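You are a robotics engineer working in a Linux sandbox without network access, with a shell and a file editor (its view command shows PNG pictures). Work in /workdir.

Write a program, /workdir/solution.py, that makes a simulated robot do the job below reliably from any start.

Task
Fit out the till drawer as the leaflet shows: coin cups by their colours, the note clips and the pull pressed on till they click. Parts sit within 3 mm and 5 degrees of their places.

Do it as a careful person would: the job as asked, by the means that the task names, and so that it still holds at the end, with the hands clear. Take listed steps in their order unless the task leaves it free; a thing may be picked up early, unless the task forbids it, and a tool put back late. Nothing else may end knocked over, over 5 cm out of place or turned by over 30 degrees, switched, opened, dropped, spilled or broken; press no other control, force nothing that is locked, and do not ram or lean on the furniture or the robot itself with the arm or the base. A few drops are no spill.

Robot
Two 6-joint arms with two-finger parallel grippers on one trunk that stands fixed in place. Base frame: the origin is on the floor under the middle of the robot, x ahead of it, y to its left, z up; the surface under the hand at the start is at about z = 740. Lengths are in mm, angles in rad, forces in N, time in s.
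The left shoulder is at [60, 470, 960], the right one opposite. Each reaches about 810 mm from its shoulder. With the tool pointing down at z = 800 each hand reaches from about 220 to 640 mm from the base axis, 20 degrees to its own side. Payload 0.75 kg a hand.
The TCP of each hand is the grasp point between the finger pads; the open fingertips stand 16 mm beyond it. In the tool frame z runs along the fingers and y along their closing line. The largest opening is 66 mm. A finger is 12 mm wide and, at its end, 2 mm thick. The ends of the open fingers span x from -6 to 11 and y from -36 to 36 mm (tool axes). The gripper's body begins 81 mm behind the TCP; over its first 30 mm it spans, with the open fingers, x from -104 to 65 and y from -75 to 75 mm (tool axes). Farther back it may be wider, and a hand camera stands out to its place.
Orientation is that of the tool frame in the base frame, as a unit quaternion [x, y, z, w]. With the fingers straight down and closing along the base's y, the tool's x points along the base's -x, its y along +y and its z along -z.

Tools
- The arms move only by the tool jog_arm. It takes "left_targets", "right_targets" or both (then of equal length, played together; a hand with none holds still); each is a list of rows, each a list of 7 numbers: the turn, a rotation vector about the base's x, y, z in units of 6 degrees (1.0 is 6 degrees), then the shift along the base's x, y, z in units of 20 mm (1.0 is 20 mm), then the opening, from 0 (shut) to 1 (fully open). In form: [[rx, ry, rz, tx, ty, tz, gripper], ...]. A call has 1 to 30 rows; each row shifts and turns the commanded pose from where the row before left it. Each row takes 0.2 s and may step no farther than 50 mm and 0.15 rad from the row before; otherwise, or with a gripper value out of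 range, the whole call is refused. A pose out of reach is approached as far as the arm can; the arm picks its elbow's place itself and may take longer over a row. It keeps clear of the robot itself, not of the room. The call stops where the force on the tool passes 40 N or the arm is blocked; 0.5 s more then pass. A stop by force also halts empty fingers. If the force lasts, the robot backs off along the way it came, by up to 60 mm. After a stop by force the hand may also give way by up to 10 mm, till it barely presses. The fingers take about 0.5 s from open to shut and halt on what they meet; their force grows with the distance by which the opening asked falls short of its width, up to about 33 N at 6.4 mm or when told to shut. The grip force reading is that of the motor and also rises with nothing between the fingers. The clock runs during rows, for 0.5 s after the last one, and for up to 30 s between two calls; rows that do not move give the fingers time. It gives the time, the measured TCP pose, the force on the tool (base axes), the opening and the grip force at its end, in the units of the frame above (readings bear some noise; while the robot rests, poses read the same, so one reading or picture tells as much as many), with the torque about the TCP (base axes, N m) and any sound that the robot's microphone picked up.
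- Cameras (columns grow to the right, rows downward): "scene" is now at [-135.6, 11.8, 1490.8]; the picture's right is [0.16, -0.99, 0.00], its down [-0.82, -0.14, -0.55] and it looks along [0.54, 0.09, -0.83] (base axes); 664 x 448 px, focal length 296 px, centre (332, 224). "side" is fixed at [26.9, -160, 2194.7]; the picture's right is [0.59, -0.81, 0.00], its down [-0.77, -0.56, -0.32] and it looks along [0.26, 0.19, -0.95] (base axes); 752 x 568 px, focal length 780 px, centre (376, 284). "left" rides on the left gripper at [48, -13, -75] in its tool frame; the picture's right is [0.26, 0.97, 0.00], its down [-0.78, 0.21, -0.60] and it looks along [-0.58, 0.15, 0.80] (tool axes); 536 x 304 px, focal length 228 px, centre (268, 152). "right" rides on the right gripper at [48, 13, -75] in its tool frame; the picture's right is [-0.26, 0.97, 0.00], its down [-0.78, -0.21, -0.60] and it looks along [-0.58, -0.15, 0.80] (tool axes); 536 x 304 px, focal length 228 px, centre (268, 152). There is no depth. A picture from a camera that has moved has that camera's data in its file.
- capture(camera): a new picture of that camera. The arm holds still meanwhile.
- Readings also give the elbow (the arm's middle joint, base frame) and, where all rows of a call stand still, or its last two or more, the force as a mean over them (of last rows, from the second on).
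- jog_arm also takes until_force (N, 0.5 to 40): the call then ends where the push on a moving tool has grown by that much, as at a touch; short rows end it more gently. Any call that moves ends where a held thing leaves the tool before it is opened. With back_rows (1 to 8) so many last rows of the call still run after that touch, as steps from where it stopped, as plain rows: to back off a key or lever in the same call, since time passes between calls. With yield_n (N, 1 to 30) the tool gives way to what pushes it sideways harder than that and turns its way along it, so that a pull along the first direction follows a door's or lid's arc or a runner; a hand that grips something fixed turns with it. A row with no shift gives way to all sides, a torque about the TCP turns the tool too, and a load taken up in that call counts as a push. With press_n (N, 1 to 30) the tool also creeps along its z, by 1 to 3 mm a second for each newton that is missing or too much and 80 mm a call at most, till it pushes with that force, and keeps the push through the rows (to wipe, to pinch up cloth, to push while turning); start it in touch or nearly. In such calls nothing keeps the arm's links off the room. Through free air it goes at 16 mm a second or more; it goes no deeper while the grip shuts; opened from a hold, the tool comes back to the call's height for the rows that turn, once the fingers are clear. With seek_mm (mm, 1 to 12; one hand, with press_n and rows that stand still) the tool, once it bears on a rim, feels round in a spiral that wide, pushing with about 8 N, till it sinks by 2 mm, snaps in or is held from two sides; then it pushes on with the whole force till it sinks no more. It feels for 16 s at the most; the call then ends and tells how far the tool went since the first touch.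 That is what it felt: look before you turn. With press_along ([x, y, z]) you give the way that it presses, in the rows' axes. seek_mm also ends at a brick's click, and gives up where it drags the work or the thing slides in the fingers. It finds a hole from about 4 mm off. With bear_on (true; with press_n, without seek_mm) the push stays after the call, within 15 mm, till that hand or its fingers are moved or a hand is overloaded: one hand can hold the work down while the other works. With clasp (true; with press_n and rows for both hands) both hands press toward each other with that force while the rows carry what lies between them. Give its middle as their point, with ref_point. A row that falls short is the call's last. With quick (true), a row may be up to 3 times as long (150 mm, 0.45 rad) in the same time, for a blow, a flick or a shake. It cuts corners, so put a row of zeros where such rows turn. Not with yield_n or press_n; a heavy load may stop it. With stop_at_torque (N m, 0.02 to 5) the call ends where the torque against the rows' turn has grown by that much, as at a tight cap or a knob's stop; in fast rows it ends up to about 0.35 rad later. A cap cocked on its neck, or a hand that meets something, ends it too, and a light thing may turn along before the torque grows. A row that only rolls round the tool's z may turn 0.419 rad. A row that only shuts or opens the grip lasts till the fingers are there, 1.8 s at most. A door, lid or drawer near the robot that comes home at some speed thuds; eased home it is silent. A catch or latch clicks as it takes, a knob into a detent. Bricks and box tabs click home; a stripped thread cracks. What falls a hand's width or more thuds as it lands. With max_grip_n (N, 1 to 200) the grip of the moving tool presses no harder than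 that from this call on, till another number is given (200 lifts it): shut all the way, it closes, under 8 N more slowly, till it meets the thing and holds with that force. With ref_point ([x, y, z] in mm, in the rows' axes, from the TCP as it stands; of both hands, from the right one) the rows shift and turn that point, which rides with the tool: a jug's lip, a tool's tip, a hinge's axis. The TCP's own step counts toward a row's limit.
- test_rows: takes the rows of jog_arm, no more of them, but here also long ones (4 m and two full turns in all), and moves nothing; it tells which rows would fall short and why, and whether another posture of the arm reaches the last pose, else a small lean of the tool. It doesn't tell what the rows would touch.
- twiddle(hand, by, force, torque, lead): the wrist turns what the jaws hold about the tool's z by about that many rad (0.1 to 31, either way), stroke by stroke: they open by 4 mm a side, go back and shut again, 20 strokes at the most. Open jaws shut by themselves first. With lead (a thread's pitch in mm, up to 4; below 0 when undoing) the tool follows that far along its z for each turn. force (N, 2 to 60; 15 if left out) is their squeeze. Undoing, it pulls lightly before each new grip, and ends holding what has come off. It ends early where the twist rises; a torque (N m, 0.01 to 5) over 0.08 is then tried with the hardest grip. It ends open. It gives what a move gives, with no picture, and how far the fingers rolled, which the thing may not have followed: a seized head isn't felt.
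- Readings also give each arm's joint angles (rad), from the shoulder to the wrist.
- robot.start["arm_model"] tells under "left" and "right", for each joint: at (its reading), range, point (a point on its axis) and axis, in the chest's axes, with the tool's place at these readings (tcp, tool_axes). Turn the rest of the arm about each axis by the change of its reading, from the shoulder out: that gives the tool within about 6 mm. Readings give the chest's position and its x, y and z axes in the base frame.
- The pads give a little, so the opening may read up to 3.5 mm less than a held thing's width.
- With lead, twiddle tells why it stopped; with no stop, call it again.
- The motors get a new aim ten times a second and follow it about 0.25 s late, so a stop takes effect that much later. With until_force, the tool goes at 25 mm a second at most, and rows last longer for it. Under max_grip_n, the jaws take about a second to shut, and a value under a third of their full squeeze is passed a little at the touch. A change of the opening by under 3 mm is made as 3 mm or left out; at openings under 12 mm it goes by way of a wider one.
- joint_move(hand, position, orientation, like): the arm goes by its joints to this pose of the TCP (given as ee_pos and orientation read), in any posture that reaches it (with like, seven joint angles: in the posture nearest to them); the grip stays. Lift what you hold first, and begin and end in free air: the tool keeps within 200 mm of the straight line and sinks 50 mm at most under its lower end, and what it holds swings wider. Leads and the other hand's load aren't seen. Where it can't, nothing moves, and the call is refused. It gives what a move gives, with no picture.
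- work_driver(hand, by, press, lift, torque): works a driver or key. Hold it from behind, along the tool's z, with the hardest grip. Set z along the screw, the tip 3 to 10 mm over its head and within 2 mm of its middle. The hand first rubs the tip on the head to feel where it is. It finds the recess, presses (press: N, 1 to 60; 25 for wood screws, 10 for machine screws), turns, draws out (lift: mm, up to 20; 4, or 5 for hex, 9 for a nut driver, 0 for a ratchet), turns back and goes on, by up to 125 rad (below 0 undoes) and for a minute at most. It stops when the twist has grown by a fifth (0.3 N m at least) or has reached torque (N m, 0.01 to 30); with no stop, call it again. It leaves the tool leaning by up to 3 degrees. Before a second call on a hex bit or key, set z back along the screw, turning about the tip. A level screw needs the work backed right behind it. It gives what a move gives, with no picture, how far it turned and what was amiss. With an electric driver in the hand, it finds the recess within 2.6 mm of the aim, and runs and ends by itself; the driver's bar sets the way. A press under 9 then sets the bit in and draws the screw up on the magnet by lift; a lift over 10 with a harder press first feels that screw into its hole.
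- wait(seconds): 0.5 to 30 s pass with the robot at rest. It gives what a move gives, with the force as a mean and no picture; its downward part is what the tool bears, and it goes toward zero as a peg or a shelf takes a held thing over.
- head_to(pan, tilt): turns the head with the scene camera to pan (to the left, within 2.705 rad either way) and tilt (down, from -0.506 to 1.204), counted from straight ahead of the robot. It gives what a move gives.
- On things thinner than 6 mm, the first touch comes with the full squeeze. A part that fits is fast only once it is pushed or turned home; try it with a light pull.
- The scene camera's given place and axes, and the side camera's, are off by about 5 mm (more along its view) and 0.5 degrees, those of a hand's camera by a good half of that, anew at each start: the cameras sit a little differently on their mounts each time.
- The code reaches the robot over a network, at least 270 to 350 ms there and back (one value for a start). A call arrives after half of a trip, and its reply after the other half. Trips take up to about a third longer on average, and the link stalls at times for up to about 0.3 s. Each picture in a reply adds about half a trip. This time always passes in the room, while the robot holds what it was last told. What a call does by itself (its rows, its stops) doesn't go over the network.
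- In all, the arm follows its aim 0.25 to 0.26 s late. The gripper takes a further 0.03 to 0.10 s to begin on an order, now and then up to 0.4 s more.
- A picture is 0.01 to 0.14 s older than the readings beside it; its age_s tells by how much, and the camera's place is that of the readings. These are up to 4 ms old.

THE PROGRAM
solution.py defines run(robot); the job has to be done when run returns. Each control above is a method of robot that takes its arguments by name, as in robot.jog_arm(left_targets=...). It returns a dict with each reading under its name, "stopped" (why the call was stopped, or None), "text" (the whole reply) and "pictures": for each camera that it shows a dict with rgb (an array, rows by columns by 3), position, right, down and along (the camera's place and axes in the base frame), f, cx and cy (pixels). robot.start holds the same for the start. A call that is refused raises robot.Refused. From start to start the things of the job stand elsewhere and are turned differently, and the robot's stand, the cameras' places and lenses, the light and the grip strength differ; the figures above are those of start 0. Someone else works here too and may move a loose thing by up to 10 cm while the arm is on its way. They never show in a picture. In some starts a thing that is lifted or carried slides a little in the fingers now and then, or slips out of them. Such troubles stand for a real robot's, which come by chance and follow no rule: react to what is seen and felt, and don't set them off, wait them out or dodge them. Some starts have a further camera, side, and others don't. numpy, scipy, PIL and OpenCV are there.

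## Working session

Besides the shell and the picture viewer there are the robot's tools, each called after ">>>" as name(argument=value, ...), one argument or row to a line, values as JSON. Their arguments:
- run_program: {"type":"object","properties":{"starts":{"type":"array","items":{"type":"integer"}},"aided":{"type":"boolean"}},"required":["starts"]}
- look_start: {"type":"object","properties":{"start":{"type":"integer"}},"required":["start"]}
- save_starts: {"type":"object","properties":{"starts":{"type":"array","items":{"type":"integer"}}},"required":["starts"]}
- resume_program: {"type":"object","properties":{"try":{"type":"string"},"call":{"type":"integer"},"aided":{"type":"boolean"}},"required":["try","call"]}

Start 0 reads:
time_s: 0.0
left_ee_pos: [408.7, 303.1, 1050.5]
left_orientation: [0.002, 1.0, 0.005, -0.01]
left_wrist_force: [-1.4, 0.1, -0.2]
left_wrist_torque: [0.0, -0.02, 0.0]
left_width: 66.0
left_grasp_force: 0.0
left_joint angles: [0.447, 0.106, 0.0, 1.47, 0.0, 1.588, 0.443]
left_elbow: [142.0, 430.9, 1252.1]
right_ee_pos: [349.0, -27.9, 953.7]
right_orientation: [-0.004, 1.0, -0.01, -0.008]
right_wrist_force: [0.1, -0.3, -0.2]
right_wrist_torque: [0.02, -0.02, -0.01]
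right_width: 66.0
right_grasp_force: 0.0
right_joint angles: [0.991, 0.67, 0.0, 0.915, 0.003, 1.58, 0.981]
right_elbow: [188.2, -275.1, 1157.9]
chest position: [0.2, 0.1, 960.0]
chest axes: [[1.0, 0.0, 0.0], [0.0, 1.0, 0.0], [0.0, 0.0, 1.0]]
head pan, tilt: [0.164, 0.988]
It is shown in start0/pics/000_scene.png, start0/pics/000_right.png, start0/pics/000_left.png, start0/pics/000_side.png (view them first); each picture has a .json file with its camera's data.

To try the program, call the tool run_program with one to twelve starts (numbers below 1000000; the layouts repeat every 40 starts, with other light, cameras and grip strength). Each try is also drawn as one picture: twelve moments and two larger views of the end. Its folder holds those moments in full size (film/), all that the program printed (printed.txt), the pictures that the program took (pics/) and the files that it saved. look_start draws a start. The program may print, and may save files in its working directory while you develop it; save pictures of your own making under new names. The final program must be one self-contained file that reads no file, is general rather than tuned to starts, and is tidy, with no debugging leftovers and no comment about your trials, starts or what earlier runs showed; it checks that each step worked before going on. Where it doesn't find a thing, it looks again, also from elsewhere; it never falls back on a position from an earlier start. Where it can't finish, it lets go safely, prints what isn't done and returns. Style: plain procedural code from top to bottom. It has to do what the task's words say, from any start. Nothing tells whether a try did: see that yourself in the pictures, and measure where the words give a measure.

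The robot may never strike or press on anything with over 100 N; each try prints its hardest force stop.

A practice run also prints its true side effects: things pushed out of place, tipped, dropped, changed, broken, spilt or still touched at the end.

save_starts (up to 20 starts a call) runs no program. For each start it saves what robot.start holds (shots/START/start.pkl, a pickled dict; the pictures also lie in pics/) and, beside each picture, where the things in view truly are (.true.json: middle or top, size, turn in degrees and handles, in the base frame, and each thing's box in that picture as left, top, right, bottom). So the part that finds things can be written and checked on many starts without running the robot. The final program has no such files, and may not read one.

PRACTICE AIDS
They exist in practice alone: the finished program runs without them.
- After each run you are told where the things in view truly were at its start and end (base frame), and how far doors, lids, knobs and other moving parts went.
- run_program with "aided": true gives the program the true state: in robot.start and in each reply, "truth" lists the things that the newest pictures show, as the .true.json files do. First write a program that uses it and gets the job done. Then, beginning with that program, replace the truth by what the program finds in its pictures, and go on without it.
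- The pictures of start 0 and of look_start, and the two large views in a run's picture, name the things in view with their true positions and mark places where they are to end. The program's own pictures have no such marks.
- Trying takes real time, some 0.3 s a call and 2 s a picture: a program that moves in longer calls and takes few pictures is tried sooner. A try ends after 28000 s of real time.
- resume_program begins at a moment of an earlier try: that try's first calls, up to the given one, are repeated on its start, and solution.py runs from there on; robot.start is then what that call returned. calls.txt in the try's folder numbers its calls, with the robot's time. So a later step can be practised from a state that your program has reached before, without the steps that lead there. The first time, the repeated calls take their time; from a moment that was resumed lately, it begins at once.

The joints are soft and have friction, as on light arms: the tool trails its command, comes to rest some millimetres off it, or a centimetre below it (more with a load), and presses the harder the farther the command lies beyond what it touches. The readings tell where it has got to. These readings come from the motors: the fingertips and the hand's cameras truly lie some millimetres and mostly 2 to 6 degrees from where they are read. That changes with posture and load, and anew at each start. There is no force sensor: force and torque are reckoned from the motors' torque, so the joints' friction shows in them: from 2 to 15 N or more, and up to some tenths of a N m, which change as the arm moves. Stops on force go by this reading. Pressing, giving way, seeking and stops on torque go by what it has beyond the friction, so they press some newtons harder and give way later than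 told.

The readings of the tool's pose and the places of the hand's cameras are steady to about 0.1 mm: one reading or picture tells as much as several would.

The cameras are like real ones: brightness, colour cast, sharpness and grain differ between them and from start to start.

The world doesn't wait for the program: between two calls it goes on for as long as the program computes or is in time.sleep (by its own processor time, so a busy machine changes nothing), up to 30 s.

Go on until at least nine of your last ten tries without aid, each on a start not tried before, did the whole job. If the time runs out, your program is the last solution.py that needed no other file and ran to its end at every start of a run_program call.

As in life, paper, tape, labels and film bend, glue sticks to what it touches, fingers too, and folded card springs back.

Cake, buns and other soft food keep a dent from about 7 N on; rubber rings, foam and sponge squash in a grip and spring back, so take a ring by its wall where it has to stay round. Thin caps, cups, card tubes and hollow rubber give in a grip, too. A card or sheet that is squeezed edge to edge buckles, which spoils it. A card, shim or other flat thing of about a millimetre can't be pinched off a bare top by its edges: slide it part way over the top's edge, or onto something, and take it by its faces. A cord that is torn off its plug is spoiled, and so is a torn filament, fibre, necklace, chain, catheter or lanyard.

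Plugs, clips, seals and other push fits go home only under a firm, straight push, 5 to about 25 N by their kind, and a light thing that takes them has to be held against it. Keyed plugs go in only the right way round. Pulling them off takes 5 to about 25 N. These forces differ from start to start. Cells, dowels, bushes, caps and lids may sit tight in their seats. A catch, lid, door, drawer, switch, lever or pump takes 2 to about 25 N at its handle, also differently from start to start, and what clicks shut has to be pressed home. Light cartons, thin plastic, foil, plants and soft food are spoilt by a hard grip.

```bash
cd /workdir; ls -laR . | head -50; cat start0/pics/*.json; nproc; free -g; python3 -V; pip list 2>/dev/null
```

```text
.:
total 16
drwxr-xr-x  4 agent agent 4096 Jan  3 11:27 .
drwxr-xr-x 22 root  root  4096 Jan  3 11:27 ..
drwxr-xr-x  2 agent agent 4096 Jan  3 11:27 pics
drwxr-xr-x  3 agent agent 4096 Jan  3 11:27 start0

./pics:
total 8
drwxr-xr-x 2 agent agent 4096 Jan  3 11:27 .
drwxr-xr-x 4 agent agent 4096 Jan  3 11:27 ..

./start0:
total 12
drwxr-xr-x 3 agent agent 4096 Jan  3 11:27 .
drwxr-xr-x 4 agent agent 4096 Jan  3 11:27 ..
drwxr-xr-x 2 agent agent 4096 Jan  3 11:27 pics

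./start0/pics:
total 1472
drwxr-xr-x 2 agent agent   4096 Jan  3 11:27 .
drwxr-xr-x 3 agent agent   4096 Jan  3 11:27 ..
-rw-r--r-- 1 agent agent    196 Jan  1  1970 000_left.json
-rw-r--r-- 1 agent agent 228436 Jan  1  1970 000_left.png
-rw-r--r-- 1 agent agent    197 Jan  1  1970 000_right.json
-rw-r--r-- 1 agent agent 239780 Jan  1  1970 000_right.png
-rw-r--r-- 1 agent agent    195 Jan  1  1970 000_scene.json
-rw-r--r-- 1 agent agent 412644 Jan  1  1970 000_scene.png
-rw-r--r-- 1 agent agent    196 Jan  1  1970 000_side.json
-rw-r--r-- 1 agent agent 597479 Jan  1  1970 000_side.png
{"position": [361.6, 289.0, 1125.4], "right": [-0.2517, 0.9677, 0.0146], "down": [0.7883, 0.1962, 0.5833], "along": [0.5615, 0.1583, -0.8122], "f": 227.8, "cx": 268.0, "cy": 152.0, "age_s": 0.032}{"position": [302.3, -13.8, 1028.8], "right": [0.249, 0.9683, -0.0221], "down": [0.7862, -0.1887, 0.5885], "along": [0.5656, -0.1639, -0.8082], "f": 227.8, "cx": 268.0, "cy": 152.0, "age_s": 0.042}{"position": [-135.6, 11.8, 1490.8], "right": [0.1637, -0.9865, 0.0], "down": [-0.8232, -0.1366, -0.551], "along": [0.5436, 0.0902, -0.8345], "f": 296.3, "cx": 332.0, "cy": 224.0, "age_s": 0.035}{"position": [26.9, -160.0, 2194.7], "right": [0.5877, -0.8091, 0.0], "down": [-0.7659, -0.5563, -0.3224], "along": [0.2609, 0.1895, -0.9466], "f": 780.3, "cx": 376.0, "cy": 284.0, "age_s": 0.022}2
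               total        used        free      shared  buff/cache   available
Mem:               3           0           3           0           0           3
Swap:              0           0           0
Python 3.13.15
```

View /workdir/start0/pics/000_scene.png

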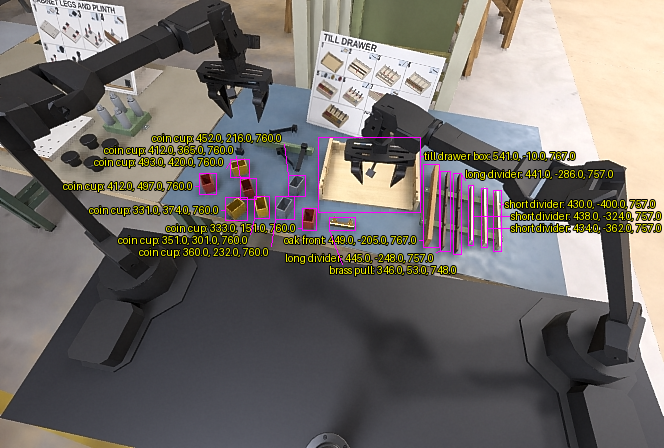

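View /workdir/start0/pics/000_right.png

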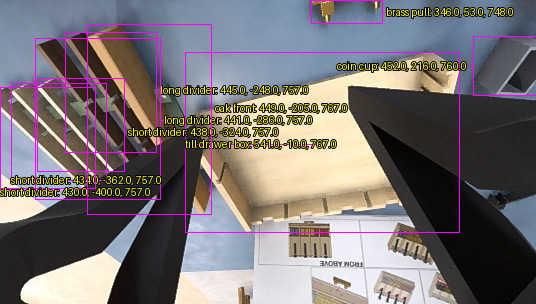

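View /workdir/start0/pics/000_left.png

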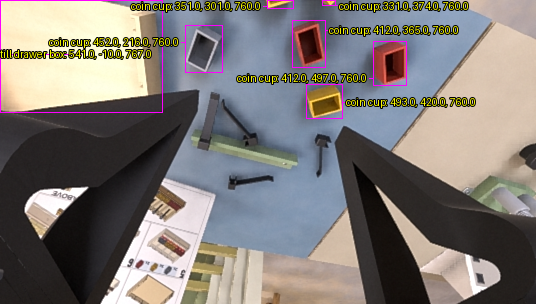

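View /workdir/start0/pics/000_side.png

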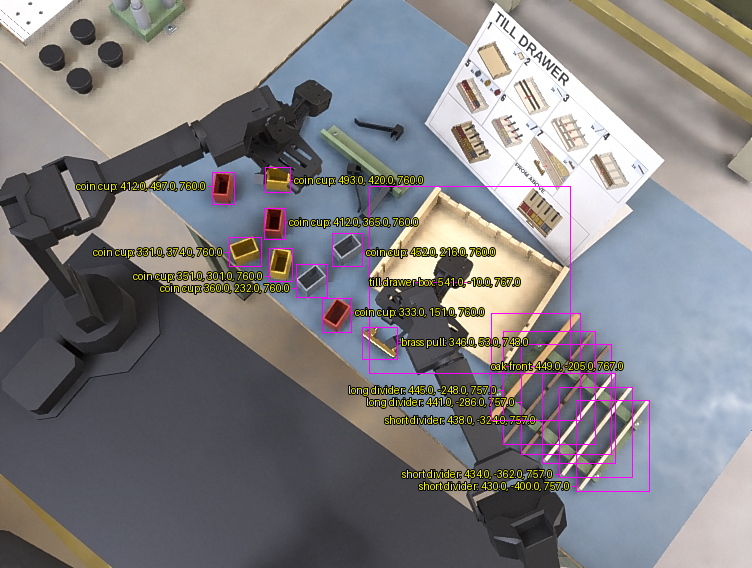

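>>> save_starts(
  starts=[0,1,2,3,4,5,6,7,8,9,10,11,12,13,14,15,16,17,18,19],
)

```text
shots/0: start.pkl, pics/000_scene.true.json, pics/000_right.true.json, pics/000_left.true.json, pics/000_side.true.json
shots/1: start.pkl, pics/000_scene.true.json, pics/000_right.true.json, pics/000_left.true.json, pics/000_side.true.json
shots/2: start.pkl, pics/000_scene.true.json, pics/000_right.true.json, pics/000_left.true.json, pics/000_side.true.json
shots/3: start.pkl, pics/000_scene.true.json, pics/000_right.true.json, pics/000_left.true.json, pics/000_side.true.json
shots/4: start.pkl, pics/000_scene.true.json, pics/000_right.true.json, pics/000_left.true.json, pics/000_side.true.json
shots/5: start.pkl, pics/000_scene.true.json, pics/000_right.true.json, pics/000_left.true.json, pics/000_side.true.json
shots/6: start.pkl, pics/000_scene.true.json, pics/000_right.true.json, pics/000_left.true.json, pics/000_side.true.json
shots/7: start.pkl, pics/000_scene.true.json, pics/000_right.true.json, pics/000_left.true.json, pics/000_side.true.json
shots/8: start.pkl, pics/000_scene.true.json, pics/000_right.true.json, pics/000_left.true.json, pics/000_side.true.json
shots/9: start.pkl, pics/000_scene.true.json, pics/000_right.true.json, pics/000_left.true.json, pics/000_side.true.json
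shots/10: start.pkl, pics/000_scene.true.json, pics/000_right.true.json, pics/000_left.true.json, pics/000_side.true.json
shots/11: start.pkl, pics/000_scene.true.json, pics/000_right.true.json, pics/000_left.true.json, pics/000_side.true.json
shots/12: start.pkl, pics/000_scene.true.json, pics/000_right.true.json, pics/000_left.true.json, pics/000_side.true.json
shots/13: start.pkl, pics/000_scene.true.json, pics/000_right.true.json, pics/000_left.true.json, pics/000_side.true.json
shots/14: start.pkl, pics/000_scene.true.json, pics/000_right.true.json, pics/000_left.true.json, pics/000_side.true.json
shots/15: start.pkl, pics/000_scene.true.json, pics/000_right.true.json, pics/000_left.true.json, pics/000_side.true.json
shots/16: start.pkl, pics/000_scene.true.json, pics/000_right.true.json, pics/000_left.true.json, pics/000_side.true.json
shots/17: start.pkl, pics/000_scene.true.json, pics/000_right.true.json, pics/000_left.true.json, pics/000_side.true.json
shots/18: start.pkl, pics/000_scene.true.json, pics/000_right.true.json, pics/000_left.true.json, pics/000_side.true.json
shots/19: start.pkl, pics/000_scene.true.json, pics/000_right.true.json, pics/000_left.true.json, pics/000_side.true.json
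```

```bash
cd /workdir; ls -R shots | head -40; cat shots/0/pics/000_side.true.json; python3 -c "
import pickle
d=pickle.load(open('shots/0/start.pkl','rb'))
for k,v in d.items():
    if k!='pictures': print(k,v)
"; python3 -c "import cv2,scipy,numpy,PIL;print(cv2.__version__,scipy.__version__,numpy.__version__,PIL.__version__)"; python3 -c "import matplotlib"; python3 -c "import torch"; which gcc g++ cc
```

```text
shots:
0
1
10
11
12
13
14
15
16
17
18
19
2
3
4
5
6
7
8
9

shots/0:
pics
start.pkl

shots/0/pics:
000_left.json
000_left.png
000_left.true.json
000_right.json
000_right.png
000_right.true.json
000_scene.json
000_scene.png
000_scene.true.json
000_side.json
000_side.png
000_side.true.json

{"time_s": 0.0, "things": [{"name": "till drawer box", "centre": [541.0, -10.0, 767.0], "size": [304.0, 232.0, 54.0], "yaw": -89.0, "tilt": 0, "foot_top_z": [740.0, 794.0], "box": [369, 186, 570, 373]}, {"name": "long divider", "centre": [445.0, -248.0, 757.0], "size": [290.0, 6.0, 26.0], "yaw": -5.0, "tilt": 0, "foot_top_z": [744.0, 770.0], "box": [503, 331, 595, 444]}, {"name": "long divider", "centre": [441.0, -286.0, 757.0], "size": [290.0, 6.0, 26.0], "yaw": -5.0, "tilt": 0, "foot_top_z": [744.0, 770.0], "box": [521, 344, 611, 454]}, {"name": "short divider", "centre": [438.0, -324.0, 757.0], "size": [208.0, 6.0, 26.0], "yaw": -5.0, "tilt": 0, "foot_top_z": [744.0, 770.0], "box": [542, 373, 615, 463]}, {"name": "short divider", "centre": [434.0, -362.0, 757.0], "size": [208.0, 6.0, 26.0], "yaw": -5.0, "tilt": 0, "foot_top_z": [744.0, 770.0], "box": [559, 387, 632, 477]}, {"name": "short divider", "centre": [430.0, -400.0, 757.0], "size": [208.0, 6.0, 26.0], "yaw": -5.0, "tilt": 0, "foot_top_z": [744.0, 770.0], "box": [576, 400, 649, 491]}, {"name": "oak front", "centre":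 [449.0, -205.0, 767.0], "size": [290.0, 46.0, 12.0], "yaw": 175.0, "tilt": 90, "foot_top_z": [744.0, 790.0], "box": [491, 313, 580, 420]}, {"name": "coin cup", "centre": [412.0, 365.0, 760.0], "size": [32.0, 49.0, 40.0], "yaw": -59.0, "tilt": 0, "foot_top_z": [740.0, 780.0], "box": [264, 208, 285, 239]}, {"name": "coin cup", "centre": [412.0, 497.0, 760.0], "size": [32.0, 49.0, 40.0], "yaw": 122.0, "tilt": 0, "foot_top_z": [740.0, 780.0], "box": [212, 172, 234, 204]}, {"name": "coin cup", "centre": [333.0, 151.0, 760.0], "size": [32.0, 49.0, 40.0], "yaw": -86.0, "tilt": 0, "foot_top_z": [740.0, 780.0], "box": [322, 298, 351, 332]}, {"name": "coin cup", "centre": [351.0, 301.0, 760.0], "size": [32.0, 49.0, 40.0], "yaw": -64.0, "tilt": 0, "foot_top_z": [740.0, 780.0], "box": [269, 248, 292, 281]}, {"name": "coin cup", "centre": [493.0, 420.0, 760.0], "size": [32.0, 49.0, 40.0], "yaw": -150.0, "tilt": 0, "foot_top_z": [740.0, 780.0], "box": [265, 167, 290, 192]}, {"name": "coin cup", "centre": [331.0, 374.0, 760.0], "size": [32.0, 49.0, 40.0], "yaw": 58.0, "tilt": 0, "foot_top_z": [740.0, 780.0], "box": [229, 237, 261, 266]}, {"name": "coin cup", "centre": [360.0, 232.0, 760.0], "size": [32.0, 49.0, 40.0], "yaw": -104.0, "tilt": 0, "foot_top_z": [740.0, 780.0], "box": [296, 264, 327, 297]}, {"name": "coin cup", "centre": [452.0, 216.0, 760.0], "size": [32.0, 49.0, 40.0], "yaw": -107.0, "tilt": 0, "foot_top_z": [740.0, 780.0], "box": [332, 233, 362, 266]}, {"name": "brass pull", "centre": [346.0, 53.0, 748.0], "size": [76.0, 16.0, 30.0], "yaw": -91.0, "tilt": 90, "foot_top_z": [740.0, 756.0], "box": [362, 327, 397, 359]}]}stopped None
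text time_s: 0.0
left_ee_pos: [408.7, 303.1, 1050.5]
left_orientation: [0.002, 1.0, 0.005, -0.01]
left_wrist_force: [-1.4, 0.1, -0.2]
left_wrist_torque: [0.0, -0.02, 0.0]
left_width: 66.0
left_grasp_force: 0.0
left_joint angles: [0.447, 0.106, 0.0, 1.47, 0.0, 1.588, 0.443]
left_elbow: [142.0, 430.9, 1252.1]
right_ee_pos: [349.0, -27.9, 953.7]
right_orientation: [-0.004, 1.0, -0.01, -0.008]
right_wrist_force: [0.1, -0.3, -0.2]
right_wrist_torque: [0.02, -0.02, -0.01]
right_width: 66.0
right_grasp_force: 0.0
right_joint angles: [0.991, 0.67, 0.0, 0.915, 0.003, 1.58, 0.981]
right_elbow: [188.2, -275.1, 1157.9]
chest position: [0.2, 0.1, 960.0]
chest axes: [[1.0, 0.0, 0.0], [0.0, 1.0, 0.0], [0.0, 0.0, 1.0]]
head pan, tilt: [0.164, 0.988]
time_s 0.0
left_ee_pos [408.7, 303.1, 1050.5]
left_orientation [0.002, 1.0, 0.005, -0.01]
left_wrist_force [-1.4, 0.1, -0.2]
left_wrist_torque [0.0, -0.02, 0.0]
left_width 66.0
left_grasp_force 0.0
left_joint angles [0.447, 0.106, 0.0, 1.47, 0.0, 1.588, 0.443]
left_elbow [142.0, 430.9, 1252.1]
right_ee_pos [349.0, -27.9, 953.7]
right_orientation [-0.004, 1.0, -0.01, -0.008]
right_wrist_force [0.1, -0.3, -0.2]
right_wrist_torque [0.02, -0.02, -0.01]
right_width 66.0
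right_grasp_force 0.0
right_joint angles [0.991, 0.67, 0.0, 0.915, 0.003, 1.58, 0.981]
right_elbow [188.2, -275.1, 1157.9]
chest position [0.2, 0.1, 960.0]
chest axes [[1.0, 0.0, 0.0], [0.0, 1.0, 0.0], [0.0, 0.0, 1.0]]
head pan, tilt [0.164, 0.988]
arm_model {'left': {'at': [0.44698, 0.10647, 0.0, 1.47027, -0.00052, 1.58773, 0.44331], 'range': [[-3.05433, 3.05433], [-1.81514, 1.22173], [0.0, 0.0], [0.03491, 3.10669], [-3.05433, 3.05433], [-1.8326, 2.19911], [-3.05433, 3.05433]], 'point': [[60.0, 470.0, -48.0], [60.0, 470.0, 0.0], [60.0, 470.0, 0.0], [142.1, 430.6, 292.0], [322.5, 344.2, 290.8], [412.6, 300.9, 290.2], [410.5, 302.0, 185.5]], 'axis': [[0.0, 0.0, -1.0], [0.4323, 0.9017, 0.0], [0.0, 0.0, 0.0], [0.4323, 0.9017, 0.0], [-0.9017, 0.4323, 0.0059], [0.4323, 0.9017, 0.0005], [0.0204, -0.0103, 0.9997]], 'slides': [False, False, False, False, False, False, False], 'tcp': [408.6, 303.0, 90.5], 'tool_axes': [[-0.9998, 0.0029, 0.0196], [0.0031, 0.9999, 0.0102], [-0.0196, 0.0103, -0.9998]]}, 'right': {'at': [0.991, 0.67073, 0.0, 0.91508, 0.00279, 1.58022, 0.98157], 'range': [[-3.05433, 3.05433], [-1.81514, 1.22173], [0.0, 0.0], [0.03491, 3.10669], [-3.05433, 3.05433], [-1.8326, 2.19911], [-3.05433, 3.05433]], 'point': [[60.0, -470.0, -48.1], [60.0, -470.0, 0.0], [60.0, -470.0, 0.0], [187.7, -275.0, 198.0], [297.3, -107.7, 195.0], [352.0, -24.0, 193.5], [350.4, -26.0, 88.8]], 'axis': [[0.0, 0.0, 1.0], [-0.8366, 0.5478, 0.0], [0.0, 0.0, 0.0], [-0.8366, 0.5478, 0.0], [0.5478, 0.8365, -0.015], [-0.8366, 0.5478, 0.0028], [-0.0157, -0.0188, -0.9997]], 'slides': [False, False, False, False, False, False, False], 'tcp': [349.0, -27.8, -6.2], 'tool_axes': [[-0.9999, -0.0085, 0.0151], [-0.0088, 0.9998, -0.0187], [-0.0149, -0.0188, -0.9997]]}}
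4.12.0 1.16.1 2.3.5 12.3.0Traceback (most recent call last):
  File "<string>", line 1, in <module>
    import matplotlib
ModuleNotFoundError: No module named 'matplotlib'
Traceback (most recent call last):
  File "<string>", line 1, in <module>
    import torch
ModuleNotFoundError: No module named 'torch'
which: no gcc in (/usr/local/sbin:/usr/local/bin:/usr/sbin:/usr/bin:/sbin:/bin)
which: no g++ in (/usr/local/sbin:/usr/local/bin:/usr/sbin:/usr/bin:/sbin:/bin)
which: no cc in (/usr/local/sbin:/usr/local/bin:/usr/sbin:/usr/bin:/sbin:/bin)
```

>>> save_starts(
  starts=[20,21,22,23,24,25,26,27,28,29,30,31,32,33,34,35,36,37,38,39],
)

```text
shots/20: start.pkl, pics/000_scene.true.json, pics/000_right.true.json, pics/000_left.true.json, pics/000_side.true.json
shots/21: start.pkl, pics/000_scene.true.json, pics/000_right.true.json, pics/000_left.true.json, pics/000_side.true.json
shots/22: start.pkl, pics/000_scene.true.json, pics/000_right.true.json, pics/000_left.true.json, pics/000_side.true.json
shots/23: start.pkl, pics/000_scene.true.json, pics/000_right.true.json, pics/000_left.true.json, pics/000_side.true.json
shots/24: start.pkl, pics/000_scene.true.json, pics/000_right.true.json, pics/000_left.true.json, pics/000_side.true.json
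shots/25: start.pkl, pics/000_scene.true.json, pics/000_right.true.json, pics/000_left.true.json, pics/000_side.true.json
shots/26: start.pkl, pics/000_scene.true.json, pics/000_right.true.json, pics/000_left.true.json, pics/000_side.true.json
shots/27: start.pkl, pics/000_scene.true.json, pics/000_right.true.json, pics/000_left.true.json, pics/000_side.true.json
shots/28: start.pkl, pics/000_scene.true.json, pics/000_right.true.json, pics/000_left.true.json, pics/000_side.true.json
shots/29: start.pkl, pics/000_scene.true.json, pics/000_right.true.json, pics/000_left.true.json, pics/000_side.true.json
shots/30: start.pkl, pics/000_scene.true.json, pics/000_right.true.json, pics/000_left.true.json, pics/000_side.true.json
shots/31: start.pkl, pics/000_scene.true.json, pics/000_right.true.json, pics/000_left.true.json, pics/000_side.true.json
shots/32: start.pkl, pics/000_scene.true.json, pics/000_right.true.json, pics/000_left.true.json, pics/000_side.true.json
shots/33: start.pkl, pics/000_scene.true.json, pics/000_right.true.json, pics/000_left.true.json, pics/000_side.true.json
shots/34: start.pkl, pics/000_scene.true.json, pics/000_right.true.json, pics/000_left.true.json, pics/000_side.true.json
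shots/35: start.pkl, pics/000_scene.true.json, pics/000_right.true.json, pics/000_left.true.json, pics/000_side.true.json
shots/36: start.pkl, pics/000_scene.true.json, pics/000_right.true.json, pics/000_left.true.json, pics/000_side.true.json
shots/37: start.pkl, pics/000_scene.true.json, pics/000_right.true.json, pics/000_left.true.json, pics/000_side.true.json
shots/38: start.pkl, pics/000_scene.true.json, pics/000_right.true.json, pics/000_left.true.json, pics/000_side.true.json
shots/39: start.pkl, pics/000_scene.true.json, pics/000_right.true.json, pics/000_left.true.json, pics/000_side.true.json
```

```bash
cd /workdir; mkdir -p v; python3 -c "
from PIL import Image
im=Image.open('shots/0/pics/000_side.png').crop((410,0,680,280)).resize((1350,1400),Image.LANCZOS); im.save('v/a.png')
ims=[Image.open(f'shots/{i}/pics/000_scene.png') for i in range(1,7)]
W=Image.new('RGB',(664*2,448*3))
for i,m in enumerate(ims): W.paste(m,((i%2)*664,(i//2)*448))
W.save('v/b.png')
print([m.size for m in ims])
"
```

```text
[(664, 448), (664, 448), (664, 448), (664, 448), (664, 448), (664, 448)]
```

View /workdir/v/a.png

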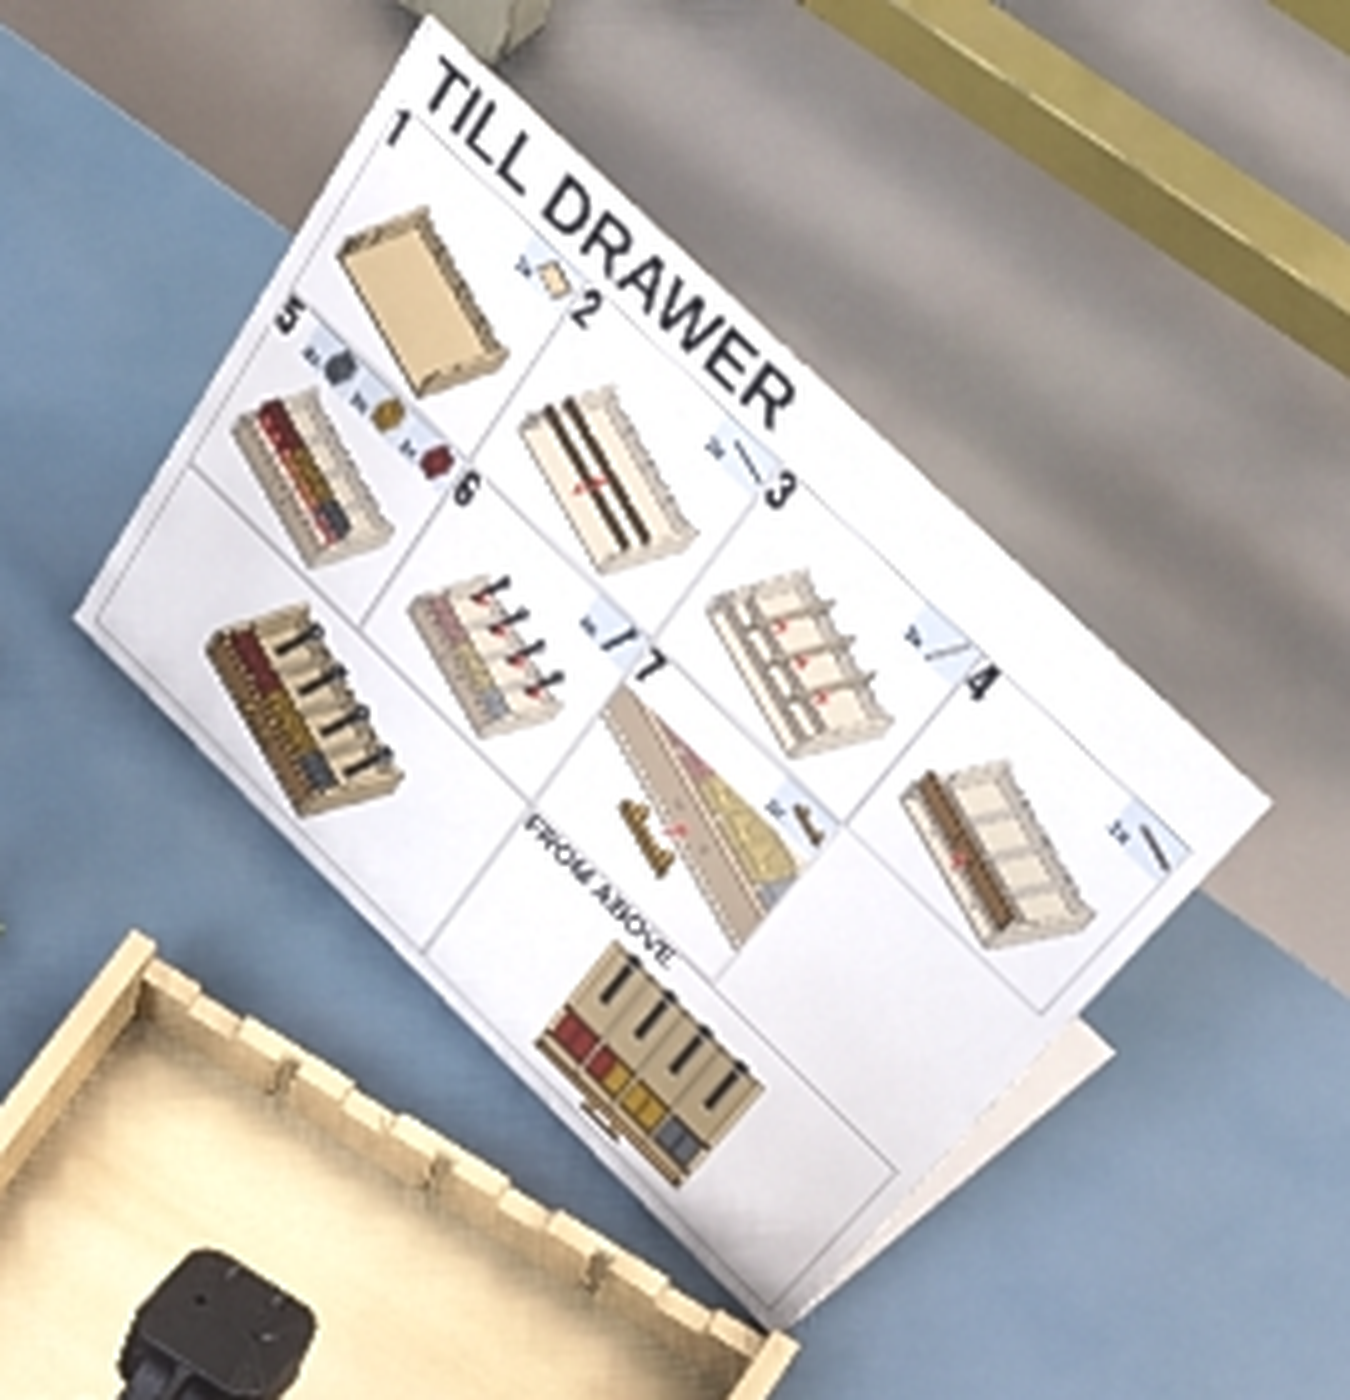

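View /workdir/v/b.png

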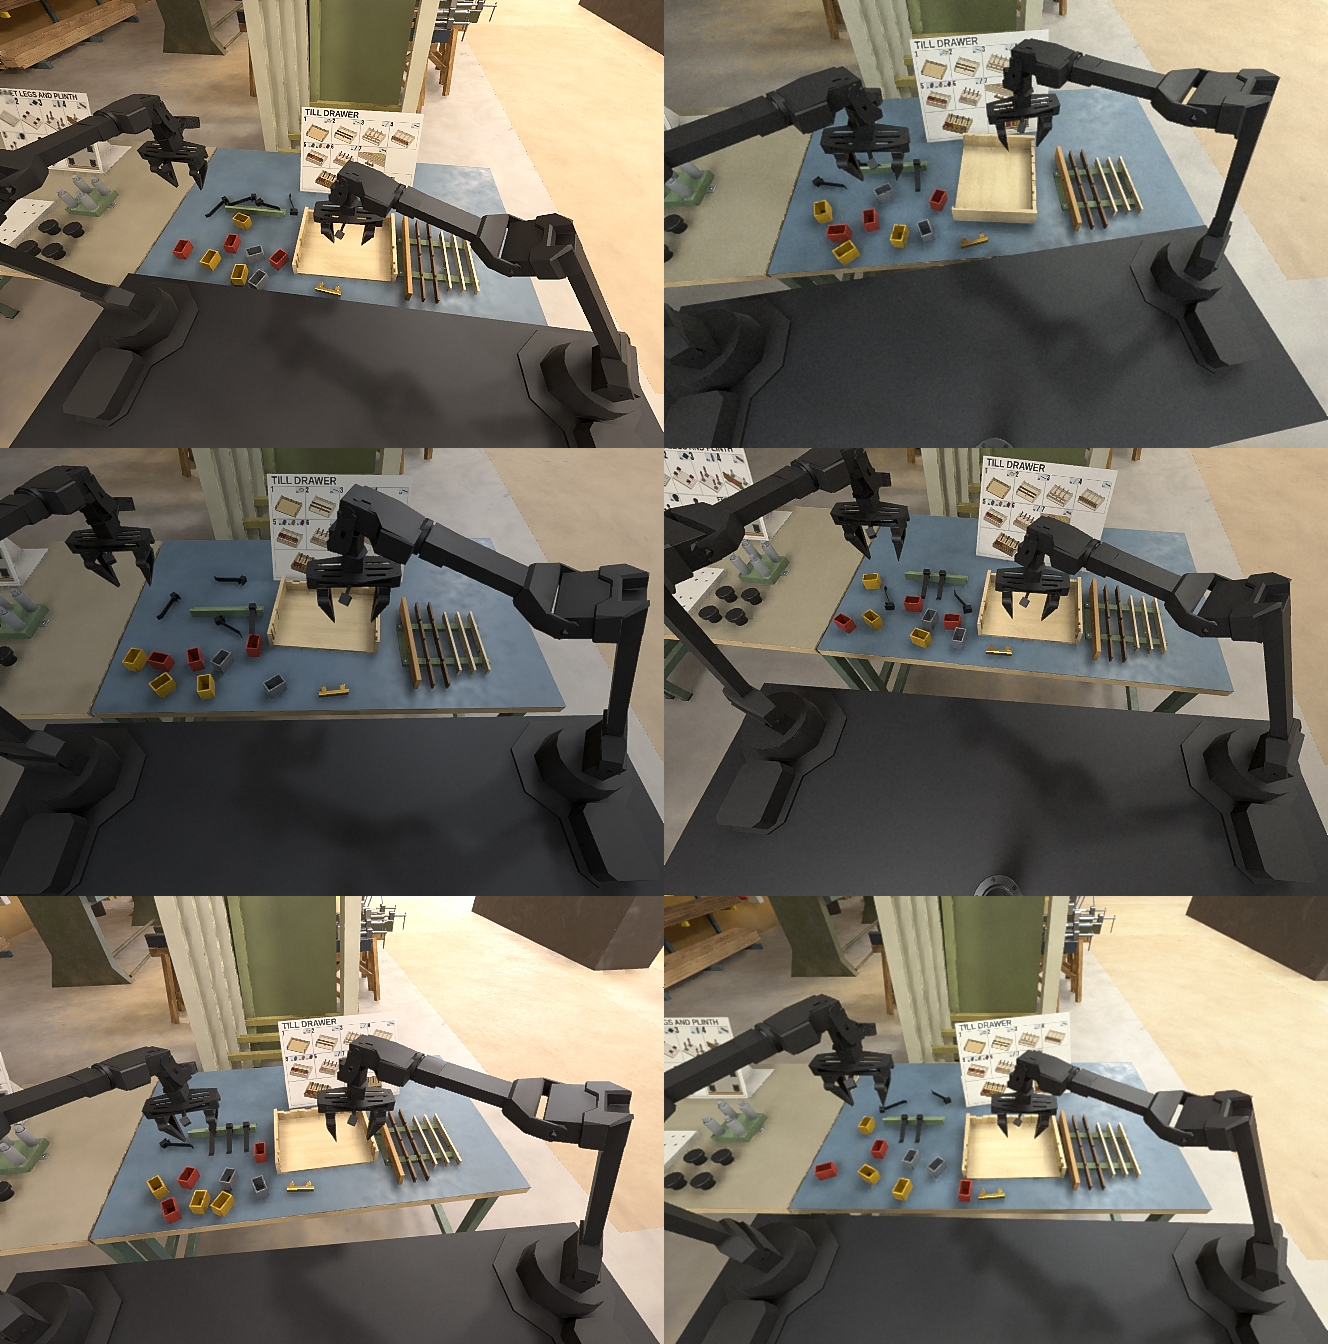

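```bash
cd /workdir; cat > survey.py <<'E'
import json,glob,pickle,os
import numpy as np
for s in range(40):
    T={}
    for f in glob.glob(f'shots/{s}/pics/*.true.json'):
        for t in json.load(open(f))['things']:
            T[(t['name'],tuple(t['centre']))]=t
    d=pickle.load(open(f'shots/{s}/start.pkl','rb'))
    names=set(k[0] for k in T)
    def one(n): return [ (t['centre'],t['yaw'],t['tilt']) for t in T.values() if t['name']==n]
    print(s,list(d['pictures']), 'box',one('till drawer box'),'front',one('oak front'),'pull',one('brass pull'), len(one('coin cup')), names-{'till drawer box','oak front','brass pull','coin cup','long divider','short divider'}, round(d['pictures']['scene']['f']),round(d['pictures']['left']['f']),d['left_elbow'][2], d['chest position'])
E
python3 survey.py
```

```text
0 ['scene', 'right', 'left', 'side'] box [([541.0, -10.0, 767.0], -89.0, 0)] front [([449.0, -205.0, 767.0], 175.0, 90)] pull [([346.0, 53.0, 748.0], -91.0, 90)] 8 set() 296 228 1252.1 [0.2, 0.1, 960.0]
1 ['scene', 'right', 'left', 'side'] box [([406.0, 37.0, 767.0], -88.0, 0)] front [([386.0, -152.0, 767.0], -179.0, 90)] pull [([248.0, 70.0, 748.0], -97.0, 90)] 8 set() 280 228 1266.2 [-0.1, 0.1, 960.0]
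2 ['scene', 'right', 'left', 'side'] box [([483.0, -128.0, 767.0], 167.0, 0)] front [([407.0, -327.0, 767.0], 175.0, 90)] pull [([283.0, -28.0, 748.0], -83.0, 90)] 8 set() 313 228 1240.1 [-0.1, -0.1, 959.9]
3 ['scene', 'right', 'left', 'side'] box [([554.0, 2.0, 767.0], -96.0, 0)] front [([448.0, -225.0, 767.0], 180.0, 90)] pull [([303.0, -11.0, 748.0], -84.0, 90)] 8 set() 339 228 1254.0 [0.1, -0.0, 960.0]
4 ['scene', 'right', 'left', 'side'] box [([547.0, -42.0, 767.0], -92.0, 0)] front [([515.0, -237.0, 767.0], 178.0, 90)] pull [([383.0, 45.0, 748.0], -91.0, 90)] 8 set() 306 228 1244.0 [0.0, -0.0, 959.9]
5 ['scene', 'right', 'left', 'side'] box [([568.0, -48.0, 767.0], -87.0, 0)] front [([516.0, -251.0, 767.0], -178.0, 90)] pull [([391.0, 29.0, 748.0], -94.0, 90)] 8 set() 310 228 1242.0 [-0.1, -0.1, 960.0]
6 ['scene', 'right', 'left', 'side'] box [([462.0, -25.0, 767.0], -88.0, 0)] front [([452.0, -205.0, 767.0], -179.0, 90)] pull [([292.0, 35.0, 748.0], -84.0, 90)] 8 set() 286 228 1265.0 [-0.0, 0.0, 960.3]
7 ['scene', 'right', 'left', 'side'] box [([570.0, 62.0, 767.0], -78.0, 0)] front [([514.0, -155.0, 767.0], -175.0, 90)] pull [([367.0, 27.0, 748.0], -52.0, 90)] 8 set() 289 228 1266.0 [-0.0, -0.0, 960.0]
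8 ['scene', 'right', 'left', 'side'] box [([443.0, -56.0, 767.0], -101.0, 0)] front [([380.0, -258.0, 767.0], 176.0, 90)] pull [([270.0, -88.0, 748.0], -85.0, 90)] 8 set() 292 228 1261.7 [-0.0, 0.3, 959.8]
9 ['scene', 'right', 'left', 'side'] box [([499.0, -26.0, 767.0], -87.0, 0)] front [([452.0, -248.0, 767.0], -177.0, 90)] pull [([299.0, 72.0, 748.0], -71.0, 90)] 8 set() 252 228 1262.1 [-0.1, 0.0, 959.9]
10 ['scene', 'right', 'left', 'side'] box [([481.0, -107.0, 767.0], -16.0, 0)] front [([394.0, -287.0, 767.0], 175.0, 90)] pull [([274.0, 30.0, 748.0], -76.0, 90)] 8 set() 259 228 1263.0 [-0.0, 0.2, 960.1]
11 ['scene', 'right', 'left', 'side'] box [([550.0, 66.0, 767.0], -80.0, 0)] front [([494.0, -146.0, 767.0], -174.0, 90)] pull [([340.0, 144.0, 748.0], -69.0, 90)] 8 set() 327 228 1265.8 [-0.1, -0.0, 960.0]
12 ['scene', 'right', 'left', 'side'] box [([492.0, -15.0, 767.0], -70.0, 0)] front [([400.0, -219.0, 767.0], 177.0, 90)] pull [([259.0, -28.0, 748.0], -73.0, 90)] 8 set() 330 228 1264.2 [0.0, 0.0, 959.8]
13 ['scene', 'right', 'left', 'side'] box [([464.0, -10.0, 767.0], 10.0, 0)] front [([379.0, -202.0, 767.0], 174.0, 90)] pull [([251.0, 57.0, 748.0], -112.0, 90)] 8 set() 307 228 1265.9 [0.0, -0.1, 960.1]
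14 ['scene', 'right', 'left', 'side'] box [([399.0, 43.0, 767.0], -85.0, 0)] front [([378.0, -160.0, 767.0], -180.0, 90)] pull [([216.0, 148.0, 748.0], -93.0, 90)] 8 set() 273 228 1251.9 [-0.0, 0.1, 960.0]
15 ['scene', 'right', 'left', 'side'] box [([537.0, 59.0, 767.0], 92.0, 0)] front [([504.0, -163.0, 767.0], -174.0, 90)] pull [([319.0, 34.0, 748.0], -80.0, 90)] 8 set() 342 228 1266.0 [-0.1, 0.0, 960.0]
16 ['scene', 'right', 'left', 'side'] box [([483.0, -106.0, 767.0], -6.0, 0)] front [([396.0, -265.0, 763.0], 178.0, 90)] pull [([288.0, -61.0, 748.0], -81.0, 90)] 8 set() 256 228 1243.0 [0.1, 0.1, 960.0]
17 ['scene', 'right', 'left', 'side'] box [([443.0, 4.0, 767.0], -90.0, 0)] front [([391.0, -200.0, 767.0], 173.0, 90)] pull [([261.0, 72.0, 748.0], -99.0, 90)] 8 set() 292 228 1263.9 [-0.1, -0.1, 960.1]
18 ['scene', 'right', 'left', 'side'] box [([457.0, -137.0, 767.0], 169.0, 0)] front [([421.0, -290.0, 763.0], 174.0, 90)] pull [([245.0, -63.0, 748.0], -92.0, 90)] 8 set() 278 228 1230.0 [-0.1, 0.1, 959.9]
19 ['scene', 'right', 'left', 'side'] box [([558.0, 57.0, 767.0], -86.0, 0)] front [([639.0, -129.0, 763.0], 180.0, 90)] pull [([409.0, 38.0, 748.0], -87.0, 90)] 8 set() 274 228 1264.9 [-0.1, -0.1, 959.8]
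20 ['scene', 'right', 'left', 'side'] box [([421.0, -21.0, 767.0], -89.0, 0)] front [([396.0, -225.0, 767.0], -176.0, 90)] pull [([249.0, -86.0, 748.0], -64.0, 90)] 8 set() 309 228 1255.1 [0.1, 0.1, 960.0]
21 ['scene', 'right', 'left', 'side'] box [([401.0, -113.0, 767.0], -101.0, 0)] front [([357.0, -317.0, 767.0], 174.0, 90)] pull [([233.0, -74.0, 748.0], -81.0, 90)] 8 set() 332 228 1237.6 [-0.0, 0.2, 959.9]
22 ['scene', 'right', 'left', 'side'] box [([486.0, 1.0, 767.0], -84.0, 0)] front [([404.0, -189.0, 767.0], 177.0, 90)] pull [([284.0, 11.0, 748.0], -75.0, 90)] 8 set() 296 228 1257.0 [0.0, 0.0, 960.0]
23 ['scene', 'right', 'left', 'side'] box [([495.0, -129.0, 767.0], 169.0, 0)] front [([430.0, -337.0, 767.0], 176.0, 90)] pull [([291.0, -18.0, 748.0], -92.0, 90)] 8 set() 283 228 1235.1 [-0.1, -0.1, 960.1]
24 ['scene', 'right', 'left', 'side'] box [([589.0, -18.0, 767.0], 93.0, 0)] front [([528.0, -232.0, 767.0], -176.0, 90)] pull [([370.0, -135.0, 748.0], -81.0, 90)] 8 set() 269 228 1246.2 [0.2, -0.1, 960.0]
25 ['scene', 'right', 'left', 'side'] box [([491.0, -101.0, 767.0], -87.0, 0)] front [([449.0, -282.0, 767.0], -176.0, 90)] pull [([320.0, -139.0, 748.0], -116.0, 90)] 8 set() 335 228 1243.0 [0.2, 0.0, 960.1]
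26 ['scene', 'right', 'left', 'side'] box [([529.0, 10.0, 767.0], 5.0, 0)] front [([497.0, -177.0, 763.0], 177.0, 90)] pull [([318.0, -57.0, 748.0], -108.0, 90)] 8 set() 324 228 1261.1 [-0.0, 0.1, 959.9]
27 ['scene', 'right', 'left', 'side'] box [([565.0, 78.0, 767.0], -84.0, 0)] front [([553.0, -137.0, 767.0], -174.0, 90)] pull [([365.0, 105.0, 748.0], -93.0, 90)] 8 set() 260 228 1264.2 [-0.0, 0.1, 960.1]
28 ['scene', 'right', 'left', 'side'] box [([490.0, -132.0, 767.0], -97.0, 0)] front [([430.0, -315.0, 767.0], 178.0, 90)] pull [([303.0, 12.0, 748.0], -74.0, 90)] 8 set() 261 228 1222.9 [0.2, 0.1, 959.9]
29 ['scene', 'right', 'left', 'side'] box [([450.0, -124.0, 767.0], 7.0, 0)] front [([376.0, -323.0, 767.0], 178.0, 90)] pull [([235.0, -131.0, 748.0], -73.0, 90)] 8 set() 300 228 1247.1 [-0.0, 0.2, 960.0]
30 ['scene', 'right', 'left', 'side'] box [([418.0, -21.0, 767.0], -101.0, 0)] front [([373.0, -225.0, 767.0], 175.0, 90)] pull [([255.0, 57.0, 748.0], -92.0, 90)] 8 set() 281 228 1247.9 [-0.0, 0.2, 960.1]
31 ['scene', 'right', 'left', 'side'] box [([520.0, -126.0, 767.0], 4.0, 0)] front [([462.0, -311.0, 767.0], -176.0, 90)] pull [([356.0, 38.0, 748.0], -85.0, 90)] 8 set() 252 228 1246.0 [-0.2, -0.0, 960.0]
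32 ['scene', 'right', 'left', 'side'] box [([510.0, -25.0, 767.0], 90.0, 0)] front [([501.0, -245.0, 767.0], -179.0, 90)] pull [([349.0, 35.0, 748.0], -83.0, 90)] 8 set() 313 228 1242.0 [0.2, 0.1, 960.1]
33 ['scene', 'right', 'left', 'side'] box [([613.0, -66.0, 767.0], 102.0, 0)] front [([539.0, -279.0, 767.0], -180.0, 90)] pull [([421.0, -71.0, 748.0], -99.0, 90)] 8 set() 312 228 1243.8 [0.1, -0.1, 960.1]
34 ['scene', 'right', 'left', 'side'] box [([443.0, -34.0, 767.0], -99.0, 0)] front [([360.0, -222.0, 767.0], 173.0, 90)] pull [([277.0, 100.0, 748.0], -89.0, 90)] 8 set() 296 228 1258.0 [-0.1, 0.1, 960.0]
35 ['scene', 'right', 'left', 'side'] box [([500.0, -4.0, 767.0], 103.0, 0)] front [([400.0, -204.0, 767.0], -180.0, 90)] pull [([270.0, -34.0, 748.0], -87.0, 90)] 8 set() 336 228 1263.1 [0.1, 0.0, 960.1]
36 ['scene', 'right', 'left', 'side'] box [([477.0, -21.0, 767.0], -80.0, 0)] front [([472.0, -208.0, 767.0], -176.0, 90)] pull [([304.0, 0.0, 748.0], -87.0, 90)] 8 set() 320 228 1263.0 [-0.2, -0.1, 959.9]
37 ['scene', 'right', 'left', 'side'] box [([514.0, -41.0, 767.0], -85.0, 0)] front [([507.0, -237.0, 767.0], -175.0, 90)] pull [([348.0, 87.0, 748.0], -92.0, 90)] 8 set() 261 228 1255.2 [-0.1, 0.1, 960.0]
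38 ['scene', 'right', 'left', 'side'] box [([470.0, -80.0, 767.0], -86.0, 0)] front [([436.0, -295.0, 767.0], -179.0, 90)] pull [([275.0, -159.0, 748.0], -102.0, 90)] 8 set() 311 228 1237.1 [-0.1, -0.1, 960.0]
39 ['scene', 'right', 'left', 'side'] box [([506.0, -18.0, 767.0], -100.0, 0)] front [([449.0, -217.0, 767.0], -178.0, 90)] pull [([292.0, 2.0, 748.0], -93.0, 90)] 8 set() 284 228 1250.1 [-0.0, -0.2, 960.0]
```

>>> look_start(
  start=2,
)

```text
time_s: 0.0
left_ee_pos: [322.2, 146.9, 1000.7]
left_orientation: [0.002, 1.0, 0.009, -0.007]
left_wrist_force: [-0.5, 0.5, -0.8]
left_wrist_torque: [-0.01, 0.01, 0.01]
left_width: 66.0
left_grasp_force: 0.0
left_joint angles: [0.888, 0.218, 0.0, 1.485, 0.0, 1.461, 0.885]
left_elbow: [138.1, 374.0, 1240.1]
right_ee_pos: [383.2, -163.4, 982.0]
right_orientation: [-0.003, 1.0, -0.008, -0.009]
right_wrist_force: [0.9, -0.3, -0.6]
right_wrist_torque: [-0.01, -0.01, -0.03]
right_width: 66.0
right_grasp_force: 0.1
right_joint angles: [0.759, 0.33, 0.0, 1.386, 0.0, 1.45, 0.752]
right_elbow: [171.1, -363.9, 1225.2]
chest position: [-0.1, -0.1, 959.9]
chest axes: [[1.0, 0.0, 0.0], [0.0, 1.0, 0.0], [0.0, 0.0, 1.0]]
head pan, tilt: [-0.18, 1.0]
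pictures: runs/003_start2/pics/000_scene.png, runs/003_start2/pics/000_right.png, runs/003_start2/pics/000_left.png, runs/003_start2/pics/000_side.png
```

View /workdir/runs/003_start2/pics/000_side.png

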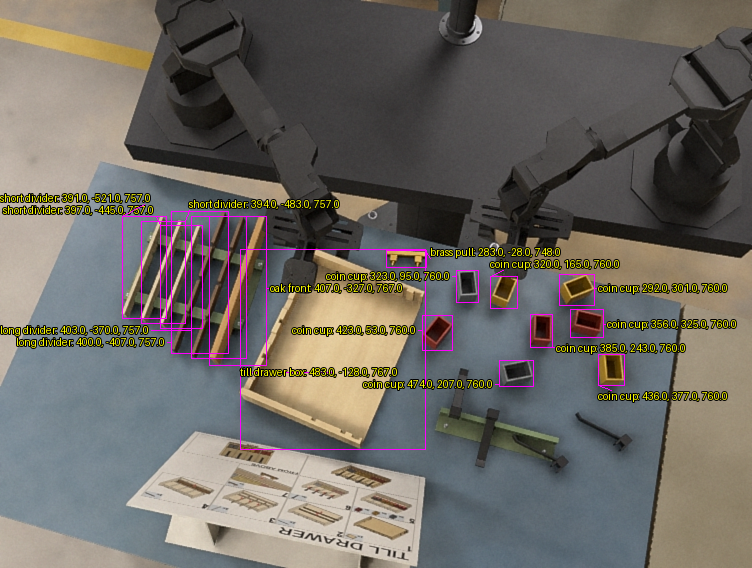

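```bash
cd /workdir; cat > ortho.py <<'E'
import json,glob,pickle,os,cv2,sys
import numpy as np
def ortho(p,z,x0,x1,y0,y1,s):
    xs=np.arange(x1,x0,-1/s); ys=np.arange(y1,y0,-1/s)
    X,Y=np.meshgrid(xs,ys,indexing='ij')
    P=np.stack([X,Y,np.full_like(X,z)],-1)-np.array(p['position'])
    d=P@np.array(p['along'])
    u=p['cx']+p['f']*(P@np.array(p['right']))/d-.5; v=p['cy']+p['f']*(P@np.array(p['down']))/d-.5
    return cv2.remap(np.ascontiguousarray(p['rgb']),u.astype('f4'),v.astype('f4'),cv2.INTER_CUBIC)
if __name__=='__main__':
  for k in range(4):
    ims=[]
    for s in range(10*k,10*k+10):
        d=pickle.load(open(f'shots/{s}/start.pkl','rb'))
        o=ortho(d['pictures']['side'],750,130,880,-600,650,0.6)
        cv2.putText(o,str(s),(10,30),0,1,(255,0,0),2)
        ims.append(o)
    W=np.vstack([np.hstack(ims[i:i+2]) for i in range(0,10,2)])
    cv2.imwrite(f'v/o{k}.png',W[...,::-1])
E
python3 ortho.py
```

```text
(no output)
```

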